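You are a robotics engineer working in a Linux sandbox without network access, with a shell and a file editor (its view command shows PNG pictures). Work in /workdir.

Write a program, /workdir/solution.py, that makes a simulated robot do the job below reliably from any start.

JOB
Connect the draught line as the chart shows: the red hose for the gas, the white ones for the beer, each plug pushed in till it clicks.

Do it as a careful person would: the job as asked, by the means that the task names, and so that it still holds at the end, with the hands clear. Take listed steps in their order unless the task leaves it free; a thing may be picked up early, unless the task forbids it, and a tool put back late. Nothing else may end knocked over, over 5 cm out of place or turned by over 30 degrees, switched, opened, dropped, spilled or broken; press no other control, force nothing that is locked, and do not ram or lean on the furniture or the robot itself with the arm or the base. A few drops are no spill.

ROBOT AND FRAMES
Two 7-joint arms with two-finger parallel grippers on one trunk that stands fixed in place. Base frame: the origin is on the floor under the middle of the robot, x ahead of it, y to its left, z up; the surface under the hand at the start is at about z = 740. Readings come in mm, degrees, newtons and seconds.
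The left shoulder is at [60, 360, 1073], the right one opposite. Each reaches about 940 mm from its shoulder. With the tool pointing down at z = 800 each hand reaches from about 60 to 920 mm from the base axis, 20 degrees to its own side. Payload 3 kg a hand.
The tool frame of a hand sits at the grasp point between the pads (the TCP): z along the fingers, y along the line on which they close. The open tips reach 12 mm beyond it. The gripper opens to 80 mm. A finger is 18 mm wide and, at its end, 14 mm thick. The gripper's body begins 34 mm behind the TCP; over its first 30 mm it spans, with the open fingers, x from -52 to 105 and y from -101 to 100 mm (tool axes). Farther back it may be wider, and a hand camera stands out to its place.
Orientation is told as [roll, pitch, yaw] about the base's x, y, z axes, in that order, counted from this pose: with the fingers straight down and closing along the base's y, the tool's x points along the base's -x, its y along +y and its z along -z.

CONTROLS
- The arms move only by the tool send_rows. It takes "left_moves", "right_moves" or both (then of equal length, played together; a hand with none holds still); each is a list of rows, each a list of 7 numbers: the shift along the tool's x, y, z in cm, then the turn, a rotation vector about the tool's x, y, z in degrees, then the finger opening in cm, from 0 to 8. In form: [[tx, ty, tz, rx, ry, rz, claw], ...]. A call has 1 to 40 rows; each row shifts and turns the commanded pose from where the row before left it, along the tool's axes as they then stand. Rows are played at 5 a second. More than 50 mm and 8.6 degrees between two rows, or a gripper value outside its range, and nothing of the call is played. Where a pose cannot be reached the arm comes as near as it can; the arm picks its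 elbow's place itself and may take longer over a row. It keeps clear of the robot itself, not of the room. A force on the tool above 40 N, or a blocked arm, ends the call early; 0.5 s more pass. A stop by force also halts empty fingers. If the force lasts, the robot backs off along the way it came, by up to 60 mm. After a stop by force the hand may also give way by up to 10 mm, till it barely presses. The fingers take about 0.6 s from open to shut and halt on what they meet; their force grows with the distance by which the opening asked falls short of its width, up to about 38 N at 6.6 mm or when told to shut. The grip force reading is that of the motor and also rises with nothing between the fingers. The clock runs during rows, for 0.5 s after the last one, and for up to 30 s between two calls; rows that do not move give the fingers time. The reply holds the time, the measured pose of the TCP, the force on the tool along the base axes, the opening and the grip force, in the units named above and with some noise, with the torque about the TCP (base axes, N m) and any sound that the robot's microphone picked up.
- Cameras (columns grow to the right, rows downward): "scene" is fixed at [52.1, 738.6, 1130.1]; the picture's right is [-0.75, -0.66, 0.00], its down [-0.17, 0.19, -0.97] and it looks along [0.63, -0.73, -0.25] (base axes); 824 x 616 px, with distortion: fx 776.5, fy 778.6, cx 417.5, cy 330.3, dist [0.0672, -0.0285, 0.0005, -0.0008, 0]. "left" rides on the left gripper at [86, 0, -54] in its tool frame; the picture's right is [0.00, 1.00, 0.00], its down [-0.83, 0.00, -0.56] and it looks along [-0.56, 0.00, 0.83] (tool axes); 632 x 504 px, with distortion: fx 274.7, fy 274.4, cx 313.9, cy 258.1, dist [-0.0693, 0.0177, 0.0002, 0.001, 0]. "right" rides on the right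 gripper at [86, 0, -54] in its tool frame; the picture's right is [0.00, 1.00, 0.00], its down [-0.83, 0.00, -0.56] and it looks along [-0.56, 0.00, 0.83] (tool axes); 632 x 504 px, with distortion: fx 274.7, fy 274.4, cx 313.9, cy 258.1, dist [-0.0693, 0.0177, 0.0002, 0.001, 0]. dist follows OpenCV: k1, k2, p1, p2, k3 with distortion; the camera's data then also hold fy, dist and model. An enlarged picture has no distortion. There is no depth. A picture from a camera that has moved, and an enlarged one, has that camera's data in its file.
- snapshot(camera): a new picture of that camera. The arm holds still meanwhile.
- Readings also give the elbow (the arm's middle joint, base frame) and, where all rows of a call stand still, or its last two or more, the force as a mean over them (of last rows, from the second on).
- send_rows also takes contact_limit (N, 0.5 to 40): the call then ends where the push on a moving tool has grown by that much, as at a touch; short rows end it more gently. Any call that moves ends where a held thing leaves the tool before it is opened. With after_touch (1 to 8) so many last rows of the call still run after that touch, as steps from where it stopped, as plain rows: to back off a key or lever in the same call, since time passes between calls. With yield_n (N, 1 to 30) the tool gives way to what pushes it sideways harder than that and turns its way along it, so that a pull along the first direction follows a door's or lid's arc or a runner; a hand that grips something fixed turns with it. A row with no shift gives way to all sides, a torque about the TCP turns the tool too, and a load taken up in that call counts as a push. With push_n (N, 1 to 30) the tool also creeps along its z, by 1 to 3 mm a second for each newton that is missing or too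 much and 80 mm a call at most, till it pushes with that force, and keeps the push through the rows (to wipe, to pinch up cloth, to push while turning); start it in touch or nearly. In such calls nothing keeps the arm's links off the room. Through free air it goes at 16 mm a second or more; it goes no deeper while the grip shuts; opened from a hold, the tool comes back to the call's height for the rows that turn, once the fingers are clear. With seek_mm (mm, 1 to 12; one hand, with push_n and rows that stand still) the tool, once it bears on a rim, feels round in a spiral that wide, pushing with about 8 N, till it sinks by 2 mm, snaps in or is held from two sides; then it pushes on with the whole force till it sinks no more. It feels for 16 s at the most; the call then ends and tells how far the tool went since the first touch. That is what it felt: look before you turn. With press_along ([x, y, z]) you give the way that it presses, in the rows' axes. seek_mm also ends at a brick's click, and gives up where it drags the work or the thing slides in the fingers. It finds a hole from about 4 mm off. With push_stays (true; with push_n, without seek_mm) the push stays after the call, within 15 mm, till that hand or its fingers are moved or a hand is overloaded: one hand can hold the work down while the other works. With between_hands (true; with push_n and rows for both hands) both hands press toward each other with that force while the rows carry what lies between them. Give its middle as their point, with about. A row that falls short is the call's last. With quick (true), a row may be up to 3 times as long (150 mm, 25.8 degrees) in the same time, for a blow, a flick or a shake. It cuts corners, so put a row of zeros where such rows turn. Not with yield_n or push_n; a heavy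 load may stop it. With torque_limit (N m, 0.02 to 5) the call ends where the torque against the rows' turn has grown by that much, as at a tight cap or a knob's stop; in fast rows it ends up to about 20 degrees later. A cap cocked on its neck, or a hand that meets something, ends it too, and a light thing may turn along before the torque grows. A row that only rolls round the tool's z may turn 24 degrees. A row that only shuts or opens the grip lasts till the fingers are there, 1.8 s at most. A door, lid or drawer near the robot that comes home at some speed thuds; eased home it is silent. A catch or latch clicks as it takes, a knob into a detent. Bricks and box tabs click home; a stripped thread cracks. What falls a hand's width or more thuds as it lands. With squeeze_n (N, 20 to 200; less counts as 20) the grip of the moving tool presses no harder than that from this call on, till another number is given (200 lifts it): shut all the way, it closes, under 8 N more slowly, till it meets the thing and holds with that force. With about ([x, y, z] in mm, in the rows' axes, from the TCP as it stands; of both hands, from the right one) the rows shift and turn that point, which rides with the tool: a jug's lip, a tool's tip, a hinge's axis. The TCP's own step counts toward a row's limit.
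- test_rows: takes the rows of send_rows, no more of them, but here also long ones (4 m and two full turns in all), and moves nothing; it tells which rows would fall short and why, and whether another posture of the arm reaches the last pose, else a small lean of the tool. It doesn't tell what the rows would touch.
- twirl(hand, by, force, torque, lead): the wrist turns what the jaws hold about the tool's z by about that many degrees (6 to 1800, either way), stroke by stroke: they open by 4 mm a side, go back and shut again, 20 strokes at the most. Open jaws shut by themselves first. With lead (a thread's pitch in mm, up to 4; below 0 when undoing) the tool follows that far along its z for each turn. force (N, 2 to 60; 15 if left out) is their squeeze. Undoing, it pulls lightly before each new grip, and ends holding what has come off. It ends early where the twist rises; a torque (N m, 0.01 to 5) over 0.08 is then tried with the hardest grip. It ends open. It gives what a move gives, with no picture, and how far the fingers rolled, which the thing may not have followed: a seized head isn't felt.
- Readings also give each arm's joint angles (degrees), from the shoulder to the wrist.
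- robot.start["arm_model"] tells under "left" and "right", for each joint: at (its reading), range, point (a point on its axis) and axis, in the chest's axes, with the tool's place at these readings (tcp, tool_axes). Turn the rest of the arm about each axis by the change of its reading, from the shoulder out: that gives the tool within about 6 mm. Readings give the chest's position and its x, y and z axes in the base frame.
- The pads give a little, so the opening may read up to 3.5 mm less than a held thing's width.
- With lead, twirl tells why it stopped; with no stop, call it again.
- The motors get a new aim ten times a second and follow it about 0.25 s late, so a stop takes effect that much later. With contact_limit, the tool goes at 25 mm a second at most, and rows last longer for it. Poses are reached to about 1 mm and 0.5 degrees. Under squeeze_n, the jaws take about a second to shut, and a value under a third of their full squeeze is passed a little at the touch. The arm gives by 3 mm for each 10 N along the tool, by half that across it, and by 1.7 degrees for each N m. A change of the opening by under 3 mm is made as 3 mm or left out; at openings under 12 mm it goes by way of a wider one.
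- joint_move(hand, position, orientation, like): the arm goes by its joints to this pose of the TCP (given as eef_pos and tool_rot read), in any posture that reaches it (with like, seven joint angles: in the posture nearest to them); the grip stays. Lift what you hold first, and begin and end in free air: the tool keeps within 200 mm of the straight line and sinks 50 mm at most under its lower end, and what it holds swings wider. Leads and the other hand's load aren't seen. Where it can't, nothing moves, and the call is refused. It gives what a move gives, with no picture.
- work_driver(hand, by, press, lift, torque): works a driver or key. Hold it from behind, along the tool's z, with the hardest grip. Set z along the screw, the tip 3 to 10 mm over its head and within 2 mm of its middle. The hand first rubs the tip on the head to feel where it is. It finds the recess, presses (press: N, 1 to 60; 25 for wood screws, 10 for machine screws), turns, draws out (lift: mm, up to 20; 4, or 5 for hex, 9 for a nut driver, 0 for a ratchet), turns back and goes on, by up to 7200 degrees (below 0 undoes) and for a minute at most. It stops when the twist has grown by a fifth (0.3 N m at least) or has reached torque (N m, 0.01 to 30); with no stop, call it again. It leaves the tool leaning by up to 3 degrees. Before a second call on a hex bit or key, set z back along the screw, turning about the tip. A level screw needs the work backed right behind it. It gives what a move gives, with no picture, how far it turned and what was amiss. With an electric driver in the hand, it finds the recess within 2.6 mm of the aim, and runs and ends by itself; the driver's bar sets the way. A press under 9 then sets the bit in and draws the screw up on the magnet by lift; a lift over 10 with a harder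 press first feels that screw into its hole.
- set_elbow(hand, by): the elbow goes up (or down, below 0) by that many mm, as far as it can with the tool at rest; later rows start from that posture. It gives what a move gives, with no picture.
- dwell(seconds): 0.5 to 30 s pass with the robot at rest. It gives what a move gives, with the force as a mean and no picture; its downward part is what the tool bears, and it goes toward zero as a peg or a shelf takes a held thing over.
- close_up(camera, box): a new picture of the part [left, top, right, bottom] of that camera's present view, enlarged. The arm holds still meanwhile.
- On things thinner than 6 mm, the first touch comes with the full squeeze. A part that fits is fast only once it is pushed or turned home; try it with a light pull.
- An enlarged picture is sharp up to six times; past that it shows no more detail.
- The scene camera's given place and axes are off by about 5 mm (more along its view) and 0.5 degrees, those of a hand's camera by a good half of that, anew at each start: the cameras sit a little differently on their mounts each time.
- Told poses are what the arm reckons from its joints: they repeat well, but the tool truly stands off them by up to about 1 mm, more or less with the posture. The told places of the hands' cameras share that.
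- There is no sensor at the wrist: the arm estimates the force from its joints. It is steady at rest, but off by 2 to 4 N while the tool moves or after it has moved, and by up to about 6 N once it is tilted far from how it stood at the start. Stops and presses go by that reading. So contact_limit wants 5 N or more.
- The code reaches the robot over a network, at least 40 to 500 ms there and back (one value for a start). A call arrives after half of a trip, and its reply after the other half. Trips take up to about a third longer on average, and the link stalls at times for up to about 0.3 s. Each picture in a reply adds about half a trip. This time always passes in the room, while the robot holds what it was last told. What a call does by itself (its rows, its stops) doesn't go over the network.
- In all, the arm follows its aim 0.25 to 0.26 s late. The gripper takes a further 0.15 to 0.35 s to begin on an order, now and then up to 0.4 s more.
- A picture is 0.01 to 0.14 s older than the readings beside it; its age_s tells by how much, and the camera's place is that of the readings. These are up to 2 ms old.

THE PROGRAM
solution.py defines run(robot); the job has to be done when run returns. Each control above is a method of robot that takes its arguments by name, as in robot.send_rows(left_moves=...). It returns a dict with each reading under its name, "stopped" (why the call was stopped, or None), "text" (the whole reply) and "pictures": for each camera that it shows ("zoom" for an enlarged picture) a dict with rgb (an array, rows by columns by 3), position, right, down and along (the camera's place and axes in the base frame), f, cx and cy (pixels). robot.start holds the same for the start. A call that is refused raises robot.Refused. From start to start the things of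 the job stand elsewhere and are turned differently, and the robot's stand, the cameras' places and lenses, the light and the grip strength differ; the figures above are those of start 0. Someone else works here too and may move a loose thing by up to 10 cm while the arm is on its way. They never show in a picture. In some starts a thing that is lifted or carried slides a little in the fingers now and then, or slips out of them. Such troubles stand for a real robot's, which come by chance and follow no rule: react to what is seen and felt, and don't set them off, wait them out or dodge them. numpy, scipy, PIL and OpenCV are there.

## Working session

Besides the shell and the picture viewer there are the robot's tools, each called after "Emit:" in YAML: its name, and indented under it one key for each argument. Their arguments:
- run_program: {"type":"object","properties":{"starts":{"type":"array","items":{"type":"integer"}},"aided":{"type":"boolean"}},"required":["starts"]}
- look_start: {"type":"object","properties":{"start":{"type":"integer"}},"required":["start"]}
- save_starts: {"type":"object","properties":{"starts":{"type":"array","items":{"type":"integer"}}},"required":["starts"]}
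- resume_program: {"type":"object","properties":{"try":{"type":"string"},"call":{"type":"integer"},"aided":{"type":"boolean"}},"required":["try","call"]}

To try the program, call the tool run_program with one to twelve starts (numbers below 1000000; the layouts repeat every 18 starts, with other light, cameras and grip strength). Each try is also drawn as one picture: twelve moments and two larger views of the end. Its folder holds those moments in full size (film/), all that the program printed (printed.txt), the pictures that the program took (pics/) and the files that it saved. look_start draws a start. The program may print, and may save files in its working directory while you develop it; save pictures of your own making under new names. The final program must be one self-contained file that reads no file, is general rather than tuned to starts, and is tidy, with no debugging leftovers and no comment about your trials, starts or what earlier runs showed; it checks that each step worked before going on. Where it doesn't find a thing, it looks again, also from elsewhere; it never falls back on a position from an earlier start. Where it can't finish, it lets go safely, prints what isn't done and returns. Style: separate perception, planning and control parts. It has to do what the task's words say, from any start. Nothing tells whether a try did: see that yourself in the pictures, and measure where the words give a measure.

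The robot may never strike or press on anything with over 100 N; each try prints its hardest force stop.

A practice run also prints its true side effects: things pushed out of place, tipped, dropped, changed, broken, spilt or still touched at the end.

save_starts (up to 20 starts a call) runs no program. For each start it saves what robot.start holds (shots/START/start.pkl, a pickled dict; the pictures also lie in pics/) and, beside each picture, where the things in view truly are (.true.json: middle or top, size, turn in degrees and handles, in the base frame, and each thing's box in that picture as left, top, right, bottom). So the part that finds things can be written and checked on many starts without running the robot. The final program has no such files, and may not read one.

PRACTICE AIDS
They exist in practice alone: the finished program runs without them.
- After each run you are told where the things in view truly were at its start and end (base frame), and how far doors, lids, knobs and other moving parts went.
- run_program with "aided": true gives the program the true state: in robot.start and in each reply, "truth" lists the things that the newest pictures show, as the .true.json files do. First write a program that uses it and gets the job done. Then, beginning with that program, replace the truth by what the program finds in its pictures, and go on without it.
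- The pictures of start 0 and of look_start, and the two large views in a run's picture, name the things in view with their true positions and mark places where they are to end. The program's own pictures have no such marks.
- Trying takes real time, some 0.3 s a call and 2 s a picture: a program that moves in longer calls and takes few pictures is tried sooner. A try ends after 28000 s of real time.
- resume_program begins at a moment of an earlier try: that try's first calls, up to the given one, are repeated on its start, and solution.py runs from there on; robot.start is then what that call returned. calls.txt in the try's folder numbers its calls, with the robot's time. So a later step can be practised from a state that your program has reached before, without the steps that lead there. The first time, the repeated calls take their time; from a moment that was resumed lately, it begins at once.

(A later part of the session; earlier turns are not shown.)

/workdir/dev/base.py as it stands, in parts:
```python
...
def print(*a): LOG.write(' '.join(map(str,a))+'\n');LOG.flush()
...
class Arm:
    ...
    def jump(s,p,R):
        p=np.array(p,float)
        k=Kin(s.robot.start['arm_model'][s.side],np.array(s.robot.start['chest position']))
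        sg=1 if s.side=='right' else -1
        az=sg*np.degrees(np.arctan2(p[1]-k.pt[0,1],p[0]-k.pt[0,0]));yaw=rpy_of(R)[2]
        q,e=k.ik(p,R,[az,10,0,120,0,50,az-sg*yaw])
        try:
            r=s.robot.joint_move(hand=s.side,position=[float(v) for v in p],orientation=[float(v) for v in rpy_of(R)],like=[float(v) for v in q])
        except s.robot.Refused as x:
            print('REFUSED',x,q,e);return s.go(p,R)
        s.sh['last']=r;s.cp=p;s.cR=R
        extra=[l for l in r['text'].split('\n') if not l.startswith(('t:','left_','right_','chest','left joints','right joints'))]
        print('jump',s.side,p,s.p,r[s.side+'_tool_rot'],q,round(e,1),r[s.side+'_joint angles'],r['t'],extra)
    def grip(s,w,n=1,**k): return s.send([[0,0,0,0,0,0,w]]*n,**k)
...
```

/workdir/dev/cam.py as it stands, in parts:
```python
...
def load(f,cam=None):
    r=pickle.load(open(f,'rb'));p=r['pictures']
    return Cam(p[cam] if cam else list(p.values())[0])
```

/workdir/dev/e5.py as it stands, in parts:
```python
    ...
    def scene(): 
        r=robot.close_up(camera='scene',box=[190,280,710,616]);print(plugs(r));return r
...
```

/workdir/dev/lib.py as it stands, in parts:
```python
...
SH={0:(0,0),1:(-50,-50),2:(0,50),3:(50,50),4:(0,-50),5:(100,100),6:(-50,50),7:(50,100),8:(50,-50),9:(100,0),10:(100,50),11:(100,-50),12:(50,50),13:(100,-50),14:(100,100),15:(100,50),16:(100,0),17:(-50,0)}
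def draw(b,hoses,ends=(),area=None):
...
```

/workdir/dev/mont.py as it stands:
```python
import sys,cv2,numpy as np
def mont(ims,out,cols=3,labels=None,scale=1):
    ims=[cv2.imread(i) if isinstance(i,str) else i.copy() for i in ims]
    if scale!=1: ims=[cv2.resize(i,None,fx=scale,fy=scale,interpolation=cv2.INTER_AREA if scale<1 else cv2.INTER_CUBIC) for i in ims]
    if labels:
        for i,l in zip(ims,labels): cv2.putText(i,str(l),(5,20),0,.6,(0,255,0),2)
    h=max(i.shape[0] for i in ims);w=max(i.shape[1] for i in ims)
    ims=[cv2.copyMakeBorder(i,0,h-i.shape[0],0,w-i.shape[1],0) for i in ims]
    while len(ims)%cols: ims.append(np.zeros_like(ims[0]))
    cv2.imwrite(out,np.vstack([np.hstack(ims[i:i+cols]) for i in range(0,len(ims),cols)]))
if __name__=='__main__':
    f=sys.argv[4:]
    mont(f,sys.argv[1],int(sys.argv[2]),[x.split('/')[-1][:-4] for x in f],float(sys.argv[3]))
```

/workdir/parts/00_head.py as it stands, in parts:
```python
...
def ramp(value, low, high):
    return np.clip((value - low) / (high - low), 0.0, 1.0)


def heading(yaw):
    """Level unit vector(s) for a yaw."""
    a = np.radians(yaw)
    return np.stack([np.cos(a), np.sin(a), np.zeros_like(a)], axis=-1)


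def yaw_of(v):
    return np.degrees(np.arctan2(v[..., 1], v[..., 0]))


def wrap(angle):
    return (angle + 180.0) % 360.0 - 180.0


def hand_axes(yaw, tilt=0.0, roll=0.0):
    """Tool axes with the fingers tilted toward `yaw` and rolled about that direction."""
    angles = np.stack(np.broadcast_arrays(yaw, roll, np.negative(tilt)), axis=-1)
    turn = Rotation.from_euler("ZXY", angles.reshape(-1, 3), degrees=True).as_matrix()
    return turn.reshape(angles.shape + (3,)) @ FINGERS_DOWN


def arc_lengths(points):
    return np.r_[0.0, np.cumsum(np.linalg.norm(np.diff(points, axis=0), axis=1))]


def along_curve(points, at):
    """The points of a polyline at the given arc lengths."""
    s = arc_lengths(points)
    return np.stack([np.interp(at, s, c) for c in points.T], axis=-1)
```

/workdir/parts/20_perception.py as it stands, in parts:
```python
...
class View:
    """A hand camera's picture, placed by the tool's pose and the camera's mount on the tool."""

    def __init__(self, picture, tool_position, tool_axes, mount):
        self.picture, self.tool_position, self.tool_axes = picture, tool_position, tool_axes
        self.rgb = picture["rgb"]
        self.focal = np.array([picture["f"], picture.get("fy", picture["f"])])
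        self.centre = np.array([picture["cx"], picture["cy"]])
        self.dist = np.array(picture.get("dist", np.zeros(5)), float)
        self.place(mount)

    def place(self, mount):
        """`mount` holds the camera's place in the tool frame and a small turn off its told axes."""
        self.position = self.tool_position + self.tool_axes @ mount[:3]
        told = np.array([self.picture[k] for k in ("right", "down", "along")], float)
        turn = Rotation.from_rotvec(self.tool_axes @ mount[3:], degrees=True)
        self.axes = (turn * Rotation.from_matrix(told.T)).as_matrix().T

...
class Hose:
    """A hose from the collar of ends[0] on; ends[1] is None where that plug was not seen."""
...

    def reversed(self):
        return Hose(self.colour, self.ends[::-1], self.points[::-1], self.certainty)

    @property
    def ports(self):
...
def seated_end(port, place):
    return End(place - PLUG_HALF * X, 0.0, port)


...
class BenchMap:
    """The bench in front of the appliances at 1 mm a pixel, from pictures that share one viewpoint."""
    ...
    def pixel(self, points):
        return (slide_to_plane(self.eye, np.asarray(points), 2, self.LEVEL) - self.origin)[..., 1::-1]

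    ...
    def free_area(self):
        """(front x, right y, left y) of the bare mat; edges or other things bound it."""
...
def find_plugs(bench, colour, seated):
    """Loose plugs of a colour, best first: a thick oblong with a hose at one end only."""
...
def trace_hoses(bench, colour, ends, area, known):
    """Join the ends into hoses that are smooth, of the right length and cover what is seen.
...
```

```bash
cd /workdir && cat > parts/30_planning.py <<'E'


# ---------------------------------------------------------------------------------------------
# Planning
# ---------------------------------------------------------------------------------------------

# --- The arm and the hand ---

class Arm:
    """Kinematics of one arm, from the model that the robot tells."""
    FLANGE, WRIST_OFFSET = 207.0, 88.0

    def __init__(self, start, side):
        model, chest = start["arm_model"][side], np.array(start["chest position"])
        self.sign = 1 if side == "right" else -1
        self.home, self.ranges = np.array(model["at"], float), np.array(model["range"], float)
        self.points, self.tcp = np.array(model["point"]) + chest, np.array(model["tcp"]) + chest
        self.joint_axes = np.array(model["axis"]) / np.linalg.norm(model["axis"], axis=1, keepdims=True)
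        self.tool_axes = np.array(model["tool_axes"], float).T

    def swing(self, places):
        return self.sign * yaw_of(places - self.points[0])

    def strain(self, places, axes, yaws):
        """A quick guess at how hard poses are to reach: 0 is easy, 1 and more is out of range."""
        flange = places - self.FLANGE * axes[..., 2]
        way = np.einsum("...i,...ij->...j", self.points[0] - flange, axes)
        span = np.hypot(np.hypot(way[..., 0], way[..., 1]) - self.WRIST_OFFSET, way[..., 2])
        twist = np.abs(self.swing(places) - self.sign * yaws - self.ranges[6].mean()) - np.ptp(self.ranges[6]) / 2
        return np.maximum.reduce([0 * span, (span - 640) / 65, (300 - span) / 85, (twist + 55) / 45])

    def forward(self, posture):
        turns = Rotation.from_rotvec(self.joint_axes * (posture - self.home)[:, None], degrees=True).as_matrix()
        turn, shift, points, axes = np.eye(3), np.zeros(3), [], []
        for joint, axis, point in zip(turns, self.joint_axes, self.points):
            points.append(turn @ point + shift)
            axes.append(turn @ axis)
            turn, shift = turn @ joint, shift + turn @ (point - joint @ point)
        return turn @ self.tcp + shift, turn @ self.tool_axes, np.array(points), np.array(axes)

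    def posture(self, place, axes, yaw):
        """Joint angles with the elbow up for a pose, and by how much they miss it."""
        swing = self.swing(place)
        posture = np.array([swing, 10, 0, 120, 0, 50, swing - self.sign * yaw])
        for _ in range(30):
            posture = np.clip(posture, self.ranges[:, 0] + 4, self.ranges[:, 1] - 4)
            tcp, tool_axes, points, joint_axes = self.forward(posture)
            jacobian = np.r_[np.cross(joint_axes, tcp - points).T / 300, joint_axes.T]
            miss = np.r_[(place - tcp) / 300, Rotation.from_matrix(axes @ tool_axes.T).as_rotvec()]
            inverse = jacobian.T @ np.linalg.inv(jacobian @ jacobian.T + 1e-4 * np.eye(6))
            upright = -0.5 * np.radians(posture[2]) * np.eye(7)[2]
            step = inverse @ (miss - jacobian @ upright) + upright
            posture = posture + np.degrees(step) * 0.35 / max(np.abs(step).max(), 0.35)
        return posture, 300 * np.linalg.norm(miss)


def box(middle, half, lean=0.0):
    return np.array(middle, float), np.array(half, float), Rotation.from_euler("y", lean, degrees=True).as_matrix()


HAND_BOXES = (box((0, 0, -40), (13, 101, 6)),              # underside of the body
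              box((0, 0, -73), (22, 101, 28)),             # body
              box((-37, 0, -66), (15, 15, 22)),            # bracket on its front
              box((0, 0, -165), (46, 46, 55)),             # wrist
              box((92.5, 0, -69), (12.5, 13, 15), -34))    # camera
HAND_CORNERS = np.concatenate([middle + (np.array(list(itertools.product((-1, 1), repeat=3))) * half) @ lean.T
                               for middle, half, lean in HAND_BOXES])
FINGER_TIP, FINGER_HALF_WIDTH, FINGER_THICKNESS = 12.5, 9.0, 14.0
CLUTTER_TOP = BENCH_Z + 175


def finger_box(opening):
    """The space that the open fingers take or close on."""
    return box((0, 0, FINGER_TIP - 24), (FINGER_HALF_WIDTH, opening / 2 + FINGER_THICKNESS, 24))


def gap_to_balls(boxes, places, axes, balls):
    """Least gap between boxes in the tool frame and balls (x, y, z, radius), for each pose."""
    local = np.float32(balls[..., :3] - places[..., None, :]) @ np.float32(axes)
    gaps = []
    for middle, half, lean in boxes:
        beyond = np.abs((local - np.float32(middle)) @ np.float32(lean)) - np.float32(half)
        gaps.append(np.linalg.norm(np.maximum(beyond, 0), axis=-1) + np.minimum(beyond.max(axis=-1), 0))
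    return (np.min(gaps, axis=0) - balls[..., 3]).min(axis=-1, initial=100.0)


def plug_balls(end):
    along = np.array([-19.0, -9.0, 0.0, 9.0, 18.0, 25.0])
    return np.c_[end.centre + np.outer(along, heading(end.yaw)), [5.0, 9.0, 9.0, 9.0, 4.0, 4.0]]


def hose_balls(hose):
    points = along_curve(hose.points, np.arange(0, arc_lengths(hose.points)[-1], 8.0))
    return np.concatenate([np.c_[points, np.full(len(points), HOSE_RADIUS)]]
                          + [plug_balls(end) for end in hose.ends if end and not end.port])


@dataclass
class Scene:
    """What the last look at the bench showed."""
    sockets: dict
    area: tuple
    hoses: list
    taken: tuple

    @property
    def face_x(self):
        return min(place[0] for place in self.sockets.values())

    def firm_gap(self, places, axes, face=True):
        """Least gap between the hand and what does not give: appliances, seated plugs, things at the side."""
        corners = places[..., None, :] + HAND_CORNERS @ np.swapaxes(axes, -1, -2)
        taper = 0.3 * np.maximum(corners[..., 2] - (BENCH_Z + 100), 0)
        gap = np.maximum(self.area[2] + taper - corners[..., 1], corners[..., 2] - CLUTTER_TOP)
        if face:
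            gap = np.minimum(gap, self.face_x - corners[..., 0])
        seated = np.reshape([plug_balls(seated_end(p, self.sockets[p]))[:4] for p in self.taken], (-1, 4))
        return np.minimum(gap.min(axis=-1), gap_to_balls(HAND_BOXES + (finger_box(PLUG_OPENING),), places, axes, seated))


# --- A hose that slides on the bench ---

LINKS = np.r_[PLUG_TIP + PLUG_TAIL, np.full(20, HOSE_LENGTH / 20), PLUG_TIP + PLUG_TAIL]
STATIONS = np.r_[0.0, np.cumsum(LINKS)]
STIFFNESS = 65.0 ** 3       # bending stiffness, in units of the friction on 1 mm of hose
PLUG_FRICTION = 60.0        # in the same units


def chain_of(hose):
    """The hose from above as a chain of LINKS from tip to tip; a stretch out of sight goes on straight."""
    points = hose.points[:, :2]
    first, last = hose.ends
    if last is None:
        onward = (points[-1] - points[-min(4, len(points))]) / np.linalg.norm(points[-1] - points[-min(4, len(points))])
        points = np.r_[points, [points[-1] + onward * max(HOSE_LENGTH - arc_lengths(points)[-1], 1.0)]]
    else:
        onward = heading(last.yaw)[:2]
    nodes = along_curve(points, np.linspace(0, arc_lengths(points)[-1], len(LINKS) - 1))
    return np.r_[[nodes[0] + LINKS[0] * heading(first.yaw)[:2]], nodes, [nodes[-1] + LINKS[-1] * onward]]


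def slide(chain, friction, pinned, targets, walls, stiffness):
    """Slow motion of an elastic chain with dry friction, for a batch of moves.

    `pinned` (move, node) tells which nodes follow `targets` (step, move, node, 2); no node passes
    the greatest x and y in `walls`. Returns the nodes after each step.
    """
    count = len(LINKS)
    angles = np.unwrap(np.arctan2(*np.diff(chain, axis=0).T[::-1]))
    state = np.tile(np.r_[chain[0], angles], (len(friction), 1))
    bends = np.c_[np.zeros((count - 1, 2)), np.diff(np.eye(count), axis=0)]
    springs = np.r_[2.0, np.ones(count - 3), 2.0] / LINKS[1]
    bending = np.reshape(stiffness, (-1, 1, 1)) * (bends.T * springs @ bends)
    moved_first = np.r_[0, 0, 1:count + 1]
    shared_first = np.maximum.outer(moved_first, moved_first)
    diagonal = np.arange(2, count + 2)

    def unfold():
        links = LINKS[:, None] * np.stack([np.cos(state[:, 2:]), np.sin(state[:, 2:])], axis=-1)
        return np.cumsum(np.concatenate([state[:, None, :2], links], axis=1), axis=1), links

    def beyond(values):
        return np.cumsum(values[:, ::-1], axis=1)[:, ::-1]

    nodes, links = unfold()
    slip, history = np.ones(pinned.shape), []
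    for target in targets:
        before = nodes
        goal = np.where(pinned[..., None], target, before)
        for _ in range(4):
            hold = np.where(pinned, 3000.0, friction / np.maximum(slip, 0.1))[..., None]
            contact = 300.0 * (nodes > walls)
            force = beyond(hold * (goal - nodes) + contact * (walls - nodes))[:, moved_first]
            weight = beyond(hold + contact)
            lever = np.concatenate([np.broadcast_to(np.eye(2), (len(state), 2, 2)), links[..., ::-1] * [-1, 1]], axis=1)
            system = bending + sum(lever[:, :, None, c] * lever[:, None, :, c] * weight[:, shared_first, c] for c in (0, 1))
            system[:, diagonal, diagonal] += 200.0 + np.clip((force[:, 2:] * links).sum(axis=2), 0, 2e5)
            push = (lever * force).sum(axis=2) - (bending @ state[..., None])[..., 0]
            step = np.linalg.solve(system, push[..., None])[..., 0]
            state = state + step * 0.5 / np.maximum(np.abs(step[:, 2:]).max(axis=1, keepdims=True), 0.5)
            nodes, links = unfold()
            slip = np.linalg.norm(nodes - before, axis=2)
        history.append(nodes)
    return np.array(history)


# --- Choosing the next move ---

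PLUG_OPENING, HOSE_OPENING = 26.0, 18.0
PLUG_CARRY, HOSE_CARRY = 58.0, 30.0      # how high a thing is lifted
RUN_UP = 30.0                            # straight stretch before the stem reaches the socket
STEPS = 32
BLOCKED = 6.0                            # costs are counted roughly in extra moves


@dataclass
class Grip:
    """How a hand holds one link of a hose's chain; with `port`, the plug is to go in there."""
    side: str
    link: int
    ahead: tuple        # how far ahead of the TCP the link's two nodes lie
    start: np.ndarray   # x, y and yaw of the TCP
    opening: float
    tilt: float = 0.0
    port: str = None
    roll: float = 0.0
    cost: float = 0.0

    @property
    def on_plug(self):
        return self.link in (0, len(LINKS) - 1)

    @property
    def carry(self):
        return PLUG_CARRY if self.port else HOSE_CARRY


@dataclass
class Move:
    hose: Hose
    grip: Grip
    controls: np.ndarray    # of a cubic curve in x, y and yaw
    cost: float
    outcome: np.ndarray = None


def floor_height(tilt):
    """Height of the TCP at which the finger tips all but touch the bench."""
    return BENCH_Z + 0.9 + FINGER_TIP * np.cos(np.radians(tilt)) + FINGER_HALF_WIDTH * np.sin(np.radians(tilt))


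def plug_hold(port):
    """Tilt of the hand and the TCP's distance behind the plug's middle; the tall cooler needs more room."""
    return (30.0, 13.0) if port.startswith("COOLER") else (25.0, 6.0)


def path_poses(controls, tilt, roll, carry, steps=STEPS):
    """Places, axes and yaws of the TCP along curves: it rises at once and rolls in the second half."""
    t = np.linspace(0, 1, steps + 1)[1:]
    track = np.stack([(1 - t) ** 3, 3 * t * (1 - t) ** 2, 3 * t * t * (1 - t), t ** 3], axis=1) @ controls
    tilt, roll, carry = (np.asarray(v)[..., None] for v in (tilt, roll, carry))
    height = np.broadcast_to(floor_height(tilt) + carry, track.shape[:-1])
    return (np.concatenate([track[..., :2], height[..., None]], axis=-1),
            hand_axes(track[..., 2], tilt, roll * ramp(t, 0.25, 0.7)), track[..., 2])


def socket_pose(socket, port, roll, depth):
    """Pose of the TCP with the stem of the plug that it holds `depth` deep in the socket."""
    tilt, back = plug_hold(port)
    above = floor_height(tilt) - BENCH_Z - PLUG_RADIUS
    up = Rotation.from_euler("x", roll, degrees=True).apply(Z)
    return socket + above * up + (depth - PLUG_TIP - back) * X, hand_axes(0.0, tilt, roll)


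def roll_for(scene, port):
    """The least roll with which the hand has room at a socket, or None."""
    return next((roll for roll in (0.0, 15.0, -15.0, 28.0, -28.0)
                 if scene.firm_gap(*socket_pose(scene.sockets[port], port, roll, 16.0), face=False) > 3), None)


def shortfall(gap, wanted, least):
    """A small cost for less room than is wanted, a large one for less than is needed."""
    return 0.5 * ramp(gap, wanted, least) + (gap < least) * (BLOCKED / 2 + (least - gap) / 20)


class Planner:
    """Searches for the best next move with one hose."""

    def __init__(self, scene, hose, arms, random):
        self.scene, self.hose, self.arms, self.random = scene, hose, arms, random
        self.chain = chain_of(hose)
        others = [other for other in scene.hoses if other.points.base is not hose.points and other is not hose
                  and not np.shares_memory(other.points, hose.points)]
        self.others = np.concatenate([np.zeros((0, 4))] + [hose_balls(other) for other in others])
        self.loose = np.concatenate([np.zeros((0, 4))] + [hose_balls(other) for other in others if len(other.ports) < 2])
        self.loose_plugs = np.reshape([end.centre[:2] for other in others for end in other.ends
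                                       if end and not end.port], (-1, 2))
E
echo
```

```text
(no output)
```

```bash
cd /workdir && python3 - <<'E'
p='parts/30_planning.py';s=open(p).read()
s=s[:s.index('class Planner:')]+'''def strain_cost(strain):
    return 0.8 * np.minimum(strain, 1) ** 2 + (strain > 1) * (BLOCKED / 2 + 0.5 * strain)


class Planner:
    """Searches for the best next move with one hose, whose loose plugs are meant for `ports`."""

    def __init__(self, scene, hose, ports, arms, failed, random):
        self.scene, self.hose, self.arms, self.failed, self.random = scene, hose, arms, failed, random
        self.chain = chain_of(hose)
        self.links = [link for link, end in zip((0, len(LINKS) - 1), hose.ends) if not (end and end.port)]
        self.seated = [link for link in (0, len(LINKS) - 1) if link not in self.links]
        self.ports = [port for port in ports if self.leaves_room(port)]
        others = [other for other in scene.hoses if other is not hose]
        self.others = np.concatenate([np.zeros((0, 4))] + [hose_balls(other) for other in others])
        self.other_tree = cKDTree(np.r_[self.others[self.others[:, 2] < BENCH_Z + 15, :2], [[0.0, 0.0]]])
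        self.plug_tree = cKDTree([end.centre[:2] for other in others for end in other.ends
                                  if end and not end.port] + [[0.0, 0.0]])

    def leaves_room(self, port):
        """Whether the hand has room at a socket, and still has at the others once it is taken."""
        after = replace(self.scene, taken=self.scene.taken + (port,))
        return roll_for(self.scene, port) is not None and all(
            roll_for(after, p) is not None or roll_for(self.scene, p) is None for p in COLOUR_OF if p not in after.taken)

    def room_cost(self, starts, tilt, opening, own, spare=0.0):
        """Cost of setting the open hand down at (x, y, yaw); `own` are far nodes of the hose itself."""
        places = np.c_[starts[:, :2], np.full(len(starts), floor_height(tilt))]
        axes = hand_axes(starts[:, 2], tilt)
        own = np.concatenate([own, np.broadcast_to([BENCH_Z + 4, 4.0], own.shape[:-1] + (2,))], axis=-1)
        fingers = (finger_box(opening),)
        return (shortfall(self.scene.firm_gap(places, axes), 12 + spare, 3)
                + shortfall(gap_to_balls(fingers, places, axes, self.others), 6 + spare / 2, 1)
                + shortfall(gap_to_balls(fingers, places, axes, own), 4 + spare / 2, 0)
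                + 0.7 * shortfall(gap_to_balls(HAND_BOXES, places, axes, self.others), 3, -2)
                + shortfall(np.minimum(places[:, 0] - self.scene.area[0], places[:, 1] - self.scene.area[1]), 10, -5))

    def reach_cost(self, side, starts, tilt):
        places = np.c_[starts[:, :2], np.full(len(starts), floor_height(tilt))]
        return strain_cost(self.arms[side].strain(places, hand_axes(starts[:, 2], tilt), starts[:, 2]))

    def past_cost(self, grip):
        return 2.0 * sum(side == grip.side and np.linalg.norm(start - grip.start) < 20 for side, start in self.failed)

    def plug_options(self, nodes, link, port, first_port, spare=0.0):
        """For chains `nodes`: (side, start poses, costs) of taking the plug at `link` to `port`.

        Where the other plug sits in `first_port`, the plug has to turn the way that leaves no loop.
        """
        nodes = nodes if link else nodes[:, ::-1]
        tilt, back = plug_hold(port)
        angles = np.degrees(np.unwrap(np.arctan2(*np.moveaxis(np.diff(nodes, axis=1), -1, 0)[::-1])))
        yaws = angles[:, -1]
        way = heading(yaws)[:, :2]
        places = nodes[:, -1] - (PLUG_TIP + back) * way
        own = np.concatenate([nodes[:, :-6], (nodes[:, :-7] + nodes[:, 1:-6]) / 2], axis=1)
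        crossed = self.other_tree.query(nodes[:, None, -1] - np.arange(0, 61, 12)[:, None] * way[:, None])[0].min(axis=1)
        cost = self.room_cost(np.c_[places, yaws], tilt, PLUG_OPENING, own, spare) + 1.0 * ramp(crossed, 12, 6)
        at_socket = socket_pose(self.scene.sockets[port], port, 0.0, 16.0)
        for side, arm in self.arms.items():
            if first_port:
                leftward = self.scene.sockets[port][1] > self.scene.sockets[first_port][1]
                turned = yaws - angles[:, 0] + (180 if leftward else -180)
            else:
                turned = wrap(yaws - 75 * arm.sign) + 75 * arm.sign
            starts = np.c_[places, turned]
            yield side, starts, cost + self.reach_cost(side, starts, tilt) + strain_cost(arm.strain(*at_socket, 0.0))

    def insert_grips(self):
        first_port = next(iter(self.hose.ports), None)
        for link, port in itertools.product(self.links, self.ports):
            if self.hose.ends[link > 0] is None:
                continue
            tilt, back = plug_hold(port)
            ahead = (PLUG_TIP + back, back - PLUG_TAIL)
            for side, starts, costs in self.plug_options(self.chain[None], link, port, first_port):
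                yield Grip(side, link, ahead[::-1] if link else ahead, starts[0], PLUG_OPENING, tilt, port,
                           roll_for(self.scene, port), costs[0])

    def drag_grips(self):
        """Upright grips on a loose plug or on hose that lies on the bench; closing lines the link up."""
        front, right, _ = self.scene.area
        for link in range(len(LINKS)):
            first, second = self.chain[link:link + 2]
            on_plug = link in (0, len(LINKS) - 1)
            if (any(abs(STATIONS[link] - STATIONS[seat]) < DROOP + 30 for seat in self.seated)
                    or on_plug and self.hose.ends[link > 0] is None):
                continue
            behind = LINKS[link] / 2 if not on_plug else PLUG_TAIL if link else PLUG_TIP
            place = first + (second - first) * behind / LINKS[link]
            own = self.chain[np.abs(np.arange(len(STATIONS)) - link - 0.5) > 3]
            for skew in (0, -25, 25, -45, 45):
                width = (2 * PLUG_HALF if on_plug else 2 * FINGER_HALF_WIDTH) * np.sin(np.radians(abs(skew)))
                opening = (PLUG_OPENING if on_plug else HOSE_OPENING) + width
                starts = np.array([[*place, yaw_of(second - first) + skew + flip] for flip in (0, 180)])
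                costs = self.room_cost(starts, 0.0, opening, own[None]) + abs(skew) / 120
                for (side, arm), k in itertools.product(self.arms.items(), (0, 1)):
                    start = np.r_[place, wrap(starts[k, 2] - 75 * arm.sign) + 75 * arm.sign]
                    ahead = np.array([-behind, LINKS[link] - behind]) * (1 - 2 * k)
                    if costs[k] < BLOCKED / 2 and place[0] > front + 8 and place[1] > right + 8:
                        yield Grip(side, link, tuple(ahead), start, opening,
                                   cost=1.0 + costs[k] + self.reach_cost(side, start[None], 0.0)[0])

    def simulate(self, grips, places, yaws, stiffness):
        """The chain after each step of each move, and how much of each node's weight is on the bench."""
        rows = np.arange(len(grips))
        links = np.array([grip.link for grip in grips])
        pinned = np.zeros((len(grips), len(STATIONS)), bool)
        targets = np.tile(self.chain, (places.shape[1], len(grips), 1, 1))
        for k in (0, 1):
            ahead = np.array([grip.ahead[k] for grip in grips])[:, None, None]
            targets[:, rows, links + k] = np.swapaxes(places + ahead * heading(yaws), 0, 1)[..., :2]
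            pinned[rows, links + k] = True
        from_hand = np.abs(STATIONS - (STATIONS[links] + LINKS[links] / 2)[:, None]) - LINKS[links, None] / 2
        span = DROOP * (np.array([grip.carry for grip in grips])[:, None] / PLUG_CARRY) ** 0.3
        lying = ramp(from_hand / span, 0.6, 0.9)
        for link in self.seated:
            pinned[:, link:link + 2] = True
            lying = lying * ramp(np.abs(STATIONS - STATIONS[max(link, 1)]) / DROOP, 0.6, 0.9)
        weights = np.r_[PLUG_FRICTION / 2, PLUG_FRICTION / 2 + 10, LINKS[2:-1], PLUG_FRICTION / 2 + 10, PLUG_FRICTION / 2]
        walls = np.maximum([self.scene.face_x - 4, self.scene.area[2] - 3], self.chain)
        history = slide(self.chain, (lying + 0.01) * weights, pinned, targets, walls, stiffness)
        missed = (np.linalg.norm(history - targets, axis=3) * pinned)[4:].max(axis=(0, 2))
        return history, lying, missed

    def hose_cost(self, history, lying):
        """Cost of what the hose does on the way: nearing edges, kinking, sweeping over other hoses."""
        front, right, left = self.scene.area
        history = np.r_[np.broadcast_to(self.chain, history[:1].shape), history]
        inside = np.minimum(history[..., 0] - front, history[..., 1] - right)
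        plug_nodes = [link + k for link in self.links for k in (0, 1)]
        plugs = inside[..., plug_nodes].min(axis=2)
        peril = 1.5 * ramp(plugs, 50, 10) ** 2 + 3.0 * ramp(plugs, 12, -5) + np.maximum(-plugs, 0) / 40
        peril += np.maximum(-inside - 10, 0).sum(axis=2) / 150
        peril += 0.7 * ramp(history[..., plug_nodes, 1].max(axis=2), left - 40, left - 5)
        peril += 0.4 * ramp(history[..., 1].max(axis=2), left - 20, left - 3)
        cost = peril.max(axis=0) - peril[0] + 0.5 * peril[-1]
        links = np.diff(history, axis=2)
        bends = np.abs(wrap(np.diff(yaw_of(links), axis=2))).max(axis=(0, 2))
        cost += 3.0 * ramp(bends, 55, 100) ** 2
        touching = self.other_tree.query(history[1:], distance_upper_bound=12)[0] < 12
        bulk = np.where(np.isin(np.arange(len(STATIONS)), plug_nodes), 3.0, 1.0)
        cost += 0.001 * (np.linalg.norm(np.diff(history, axis=0), axis=3) * touching * lying * bulk).sum(axis=(0, 2))
        return cost + 0.5 * ramp(self.plug_tree.query(history[-1])[0].min(axis=1), 30, 15)

    def outlook(self, grips, nodes):
        """Cost of taking up the next plug from where each move leaves the hose."""
        cost = np.zeros(len(grips))
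        for link, port in {(grip.link, grip.port) if grip.port else (None, None) for grip in grips}:
            rows = [k for k, grip in enumerate(grips) if not port or (grip.link, grip.port) == (link, port)]
            if not port:
                wanted = [(k, p, next(iter(self.hose.ports), None)) for k in self.links for p in self.ports]
            else:
                wanted = [(k, MATE_OF[port], port) for k in self.links if k != link]
            if wanted:
                best = np.min([c for w in wanted for _, _, c in self.plug_options(nodes[rows], *w, spare=22.0)], axis=0)
                cost[rows] = np.minimum(best, 1.1 + 0.12 * best) if port else best
        return cost

    def judge(self, grips, controls, stiffness):
        """The cost of each move and the chain that it leaves."""
        tilt, roll, carry = np.array([(grip.tilt, grip.roll, grip.carry) for grip in grips]).T
        places, axes, yaws = path_poses(controls, tilt, roll, carry)
        history, lying, missed = self.simulate(grips, places, yaws, stiffness)
        cost = np.array([grip.cost for grip in grips]) + self.hose_cost(history, lying) + BLOCKED * ramp(missed, 2, 6)
        cost += np.linalg.norm(np.diff(places, axis=1), axis=2).sum(axis=1) / 1500 + np.abs(np.diff(yaws)).sum(axis=1) / 800
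        gaps = self.scene.firm_gap(places[:, 1::2], axes[:, 1::2])
        cost += shortfall(gaps, 20, 4).mean(axis=1) + shortfall(gaps.min(axis=1), 5, 3)
        for side, arm in self.arms.items():
            rows = [k for k, grip in enumerate(grips) if grip.side == side]
            cost[rows] += 0.5 * strain_cost(arm.strain(places[rows], axes[rows], yaws[rows]).max(axis=1))
        if grips[0].port:
            tips = places[..., 0] + np.array([max(grip.ahead) for grip in grips])[:, None] * heading(yaws)[..., 0]
            cost += 2.0 * ramp(tips[:, STEPS // 4:].max(axis=1), self.scene.face_x - RUN_UP + 3, self.scene.face_x - 15)
        else:
            cost += 0.5 * self.room_cost(controls[:, 3], 0.0, HOSE_OPENING, np.zeros((1, 0, 2)))
        return cost + self.outlook(grips, history[-1]), history[-1]

    def first_guess(self, grip):
        if grip.port:
            goal = np.r_[socket_pose(self.scene.sockets[grip.port], grip.port, grip.roll, -RUN_UP)[0][:2], 0.0]
        else:
            goal = grip.start + self.random.normal(0, [70, 80, 40])
        return self.varied(grip, np.linspace(grip.start, goal, 4) - [[0], [1], [1], [0]] * X * 30 * bool(grip.port), 1.0)

    def varied(self, grip, controls, amount):
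        controls = controls.copy()
        controls[1:3] += amount * self.random.normal(0, [80, 90, 40] if grip.port else [25, 25, 12], (2, 3))
        if not grip.port:
            controls += np.outer(np.linspace(0, 1, 4), amount * self.random.normal(0, [45, 50, 30]))
        return controls

    def reachable(self, grip, controls):
        places, axes, yaws = path_poses(controls, grip.tilt, grip.roll, grip.carry, steps=3)
        poses = [(np.r_[grip.start[:2], floor_height(grip.tilt)], hand_axes(grip.start[2], grip.tilt), grip.start[2])]
        poses += zip(places, axes, yaws)
        if grip.port:
            poses.append((*socket_pose(self.scene.sockets[grip.port], grip.port, grip.roll, 22.0), 0.0))
        return all(self.arms[grip.side].posture(*pose)[1] < 2 for pose in poses)

    def search(self, grips):
        """The best move with one of the grips: random curves, then variations of the best ones."""
        grips = [replace(grip, cost=grip.cost + self.past_cost(grip)) for grip in grips if grip.cost < BLOCKED / 2 + 1]
        if not grips:
            return None
        chance = np.exp(-2.0 * np.array([grip.cost for grip in grips]))
        drawn = [grips[k] for k in self.random.choice(len(grips), min(240, 60 * len(grips)), p=chance / chance.sum())]
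        trial = [(grip, self.first_guess(grip)) for grip in drawn]
        for amount in (0.45, 0.25, None):
            costs, _ = self.judge([g for g, _ in trial], np.array([c for _, c in trial]), STIFFNESS)
            best = [trial[k] for k in np.argsort(costs)[:12]]
            trial = best + [(g, self.varied(g, c, amount)) for g, c in best for _ in range(8) if amount]
        scales = np.repeat([1.0, 0.55, 1.8], len(best))
        costs, chains = self.judge([g for g, _ in best] * 3, np.array([c for _, c in best] * 3), STIFFNESS * scales)
        costs = costs.reshape(3, -1).mean(axis=0)
        return next((Move(self.hose, *best[k], costs[k], chains[k]) for k in np.argsort(costs)
                     if self.reachable(*best[k])), None)


def share_out(scene):
    """(hose, its open ports) for each hose that is not connected; loose hoses get the nearest lines."""
    begun = {port for hose in scene.hoses for port in hose.ports} | set(scene.taken)
    tasks = [(hose, [MATE_OF[hose.ports[0]]]) for hose in scene.hoses
             if len(hose.ports) == 1 and MATE_OF[hose.ports[0]] not in begun]
    loose = [hose for hose in scene.hoses if not hose.ports]
    lines = [(colour, ports) for colour, *ports in CHART if not begun & set(ports)]
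    distance = np.reshape([(hose.points[:, 1].mean() - np.mean([scene.sockets[p][1] for p in ports])) ** 2
                           + 1e9 * (hose.colour != colour) for hose in loose for colour, ports in lines],
                          (len(loose), len(lines)))
    pairs = [(loose[i], lines[j][1]) for i, j in zip(*optimize.linear_sum_assignment(distance)) if distance[i, j] < 1e9]
    return tasks + sorted(pairs, key=lambda pair: -np.mean([end.centre[0] for end in pair[0].ends if end]))


def choose_move(scene, arms, failed, drags, random):
    """The best next move. Begun hoses come first, then those that connected hoses would cover.

    `drags` counts the moves since a plug last went in: the more, the readier it is to try one.
    """
    best = None
    for rank, (hose, ports) in enumerate(share_out(scene)):
        delay = 0.8 * rank
        if best and best.cost < delay + 0.5:
            break
        planner = Planner(scene, hose, ports, arms, failed, random)
        unsure = hose.ports and hose.colour == "white" and hose.certainty < 6 - drags
        moves = [None if unsure else planner.search(list(planner.insert_grips()))]
        if planner.ports and not (moves[0] and moves[0].cost < 2.5 + 0.7 * drags):
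            moves.append(planner.search(list(planner.drag_grips())))
        for move in filter(None, moves):
            move.cost += delay + (0 if move.grip.port else 0.7 * drags)
            best = move if best is None or move.cost < best.cost else best
    return best
'''
s=s.replace("RUN_UP = 30.0 ","RUN_UP = 42.0 ")
open(p,'w').write(s)
p='parts/20_perception.py';s=open(p).read()
s=s.replace('''    def reversed(self):
        return Hose(self.colour, self.ends[::-1], self.points[::-1], self.certainty)

''','')
open(p,'w').write(s)
E
cat >> dev/lib.py <<'E'
def draw_move(b,im,m):
    px=lambda P:np.int32(b.pixel(np.c_[P[:,:2],np.full(len(P),745.)]).round())
    g=m.grip;pl,ax,yw=path_poses(m.controls,g.tilt,g.roll,g.carry)
    cv2.polylines(im,[px(np.r_[[g.start[:2]],pl[:,:2]])],False,(0,255,255) if g.port else (255,255,0),1)
    for p,y in list(zip(pl,yw))[3::7]+[(np.r_[g.start[:2],0],g.start[2])]:
        q=px(np.array([p,p+16*heading(y)]));cv2.arrowedLine(im,q[0].tolist(),q[1].tolist(),(0,255,255),1,tipLength=.4)
    cv2.polylines(im,[px(m.outcome)],False,(255,120,255),2)
    cv2.putText(im,'%s %s %.2f (%.2f)'%(g.side,g.port,m.cost,g.cost),(10,25),0,.6,(0,255,0),2)
    return im
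E
cat > dev/t12.py <<'E'
exec(open('/workdir/dev/lib.py').read())
ims=[]
PD={d['st']:d for d in pickle.load(open('dev/plugviews.pkl','rb'))}
for f in sorted(glob.glob('runs/008*/data.pkl')):
    st=int(f.split('start')[1].split('/')[0]);dx,dy=SH[st]
    D=pickle.load(open(f,'rb'));V=D['views'];M=PD[st]['M'];S=PD[st]['S']['left']
    mk=lambda v:View(v['pic'],v['p'],v['R'],M[v['side']])
    b=BenchMap([mk(v) for v in V if v['tag']=='tile'],S['KEG GAS'][0],(dy-380,dy+410));area=b.free_area()
    H=[];E=[]
    for c in('red','white'):
        e=find_plugs(b,c,[]);E+=e;H+=trace_hoses(b,c,e,area,[])
    arms={s:Arm(D['start'],s) for s in M};t=time.time()
    sc=Scene(S,area,H,())
    m=choose_move(sc,arms,[],0,np.random.default_rng(0))
    print(st,round(time.time()-t,1),m.grip,m.cost)
    ims.append(draw_move(b,draw(b,H,E,area),m))
mont(ims,'view/m.png',2)
E
export OMP_NUM_THREADS=1; python3 dev/t12.py
```

```text
10 2.2 Grip(side='right', link=4, ahead=(np.float64(10.95), np.float64(-10.95)), start=array([ 674.9, -143.5,   36.4]), opening=np.float64(25.60712871133259), tilt=0.0, port=None, roll=0.0, cost=np.float64(1.2083333333333333)) 1.3088474553092075
11 1.8 Grip(side='left', link=3, ahead=(np.float64(10.95), np.float64(-10.95)), start=array([639.2,  75.3, -73.6]), opening=np.float64(18.0), tilt=0.0, port=None, roll=0.0, cost=np.float64(1.0)) 1.9430259205194056
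14 2.0 Grip(side='left', link=18, ahead=(np.float64(-10.95), np.float64(10.95)), start=array([659.3, 372.4, -27.6]), opening=np.float64(18.0), tilt=0.0, port=None, roll=0.0, cost=np.float64(1.450818931784833)) 1.6051179071011958
17 1.4 Grip(side='left', link=21, ahead=(np.float64(-24.0), np.float64(29.0)), start=array([ 529.6,   45. , -130. ]), opening=np.float64(36.98807480525819), tilt=0.0, port=None, roll=0.0, cost=np.float64(1.2083333333333333)) 1.256687026601448
6 2.3 Grip(side='left', link=0, ahead=(np.float64(-29.0), np.float64(24.0)), start=array([551.5,  -6.4, -35. ]), opening=np.float64(36.98807480525819), tilt=0.0, port=None, roll=0.0, cost=np.float64(1.2083333333333333)) 1.3130568104723181
7 0.9 Grip(side='left', link=11, ahead=(np.float64(10.95), np.float64(-10.95)), start=array([667.8, 348.5,  14.8]), opening=np.float64(18.0), tilt=0.0, port=None, roll=0.0, cost=np.float64(1.0)) 1.2823133818937478
```

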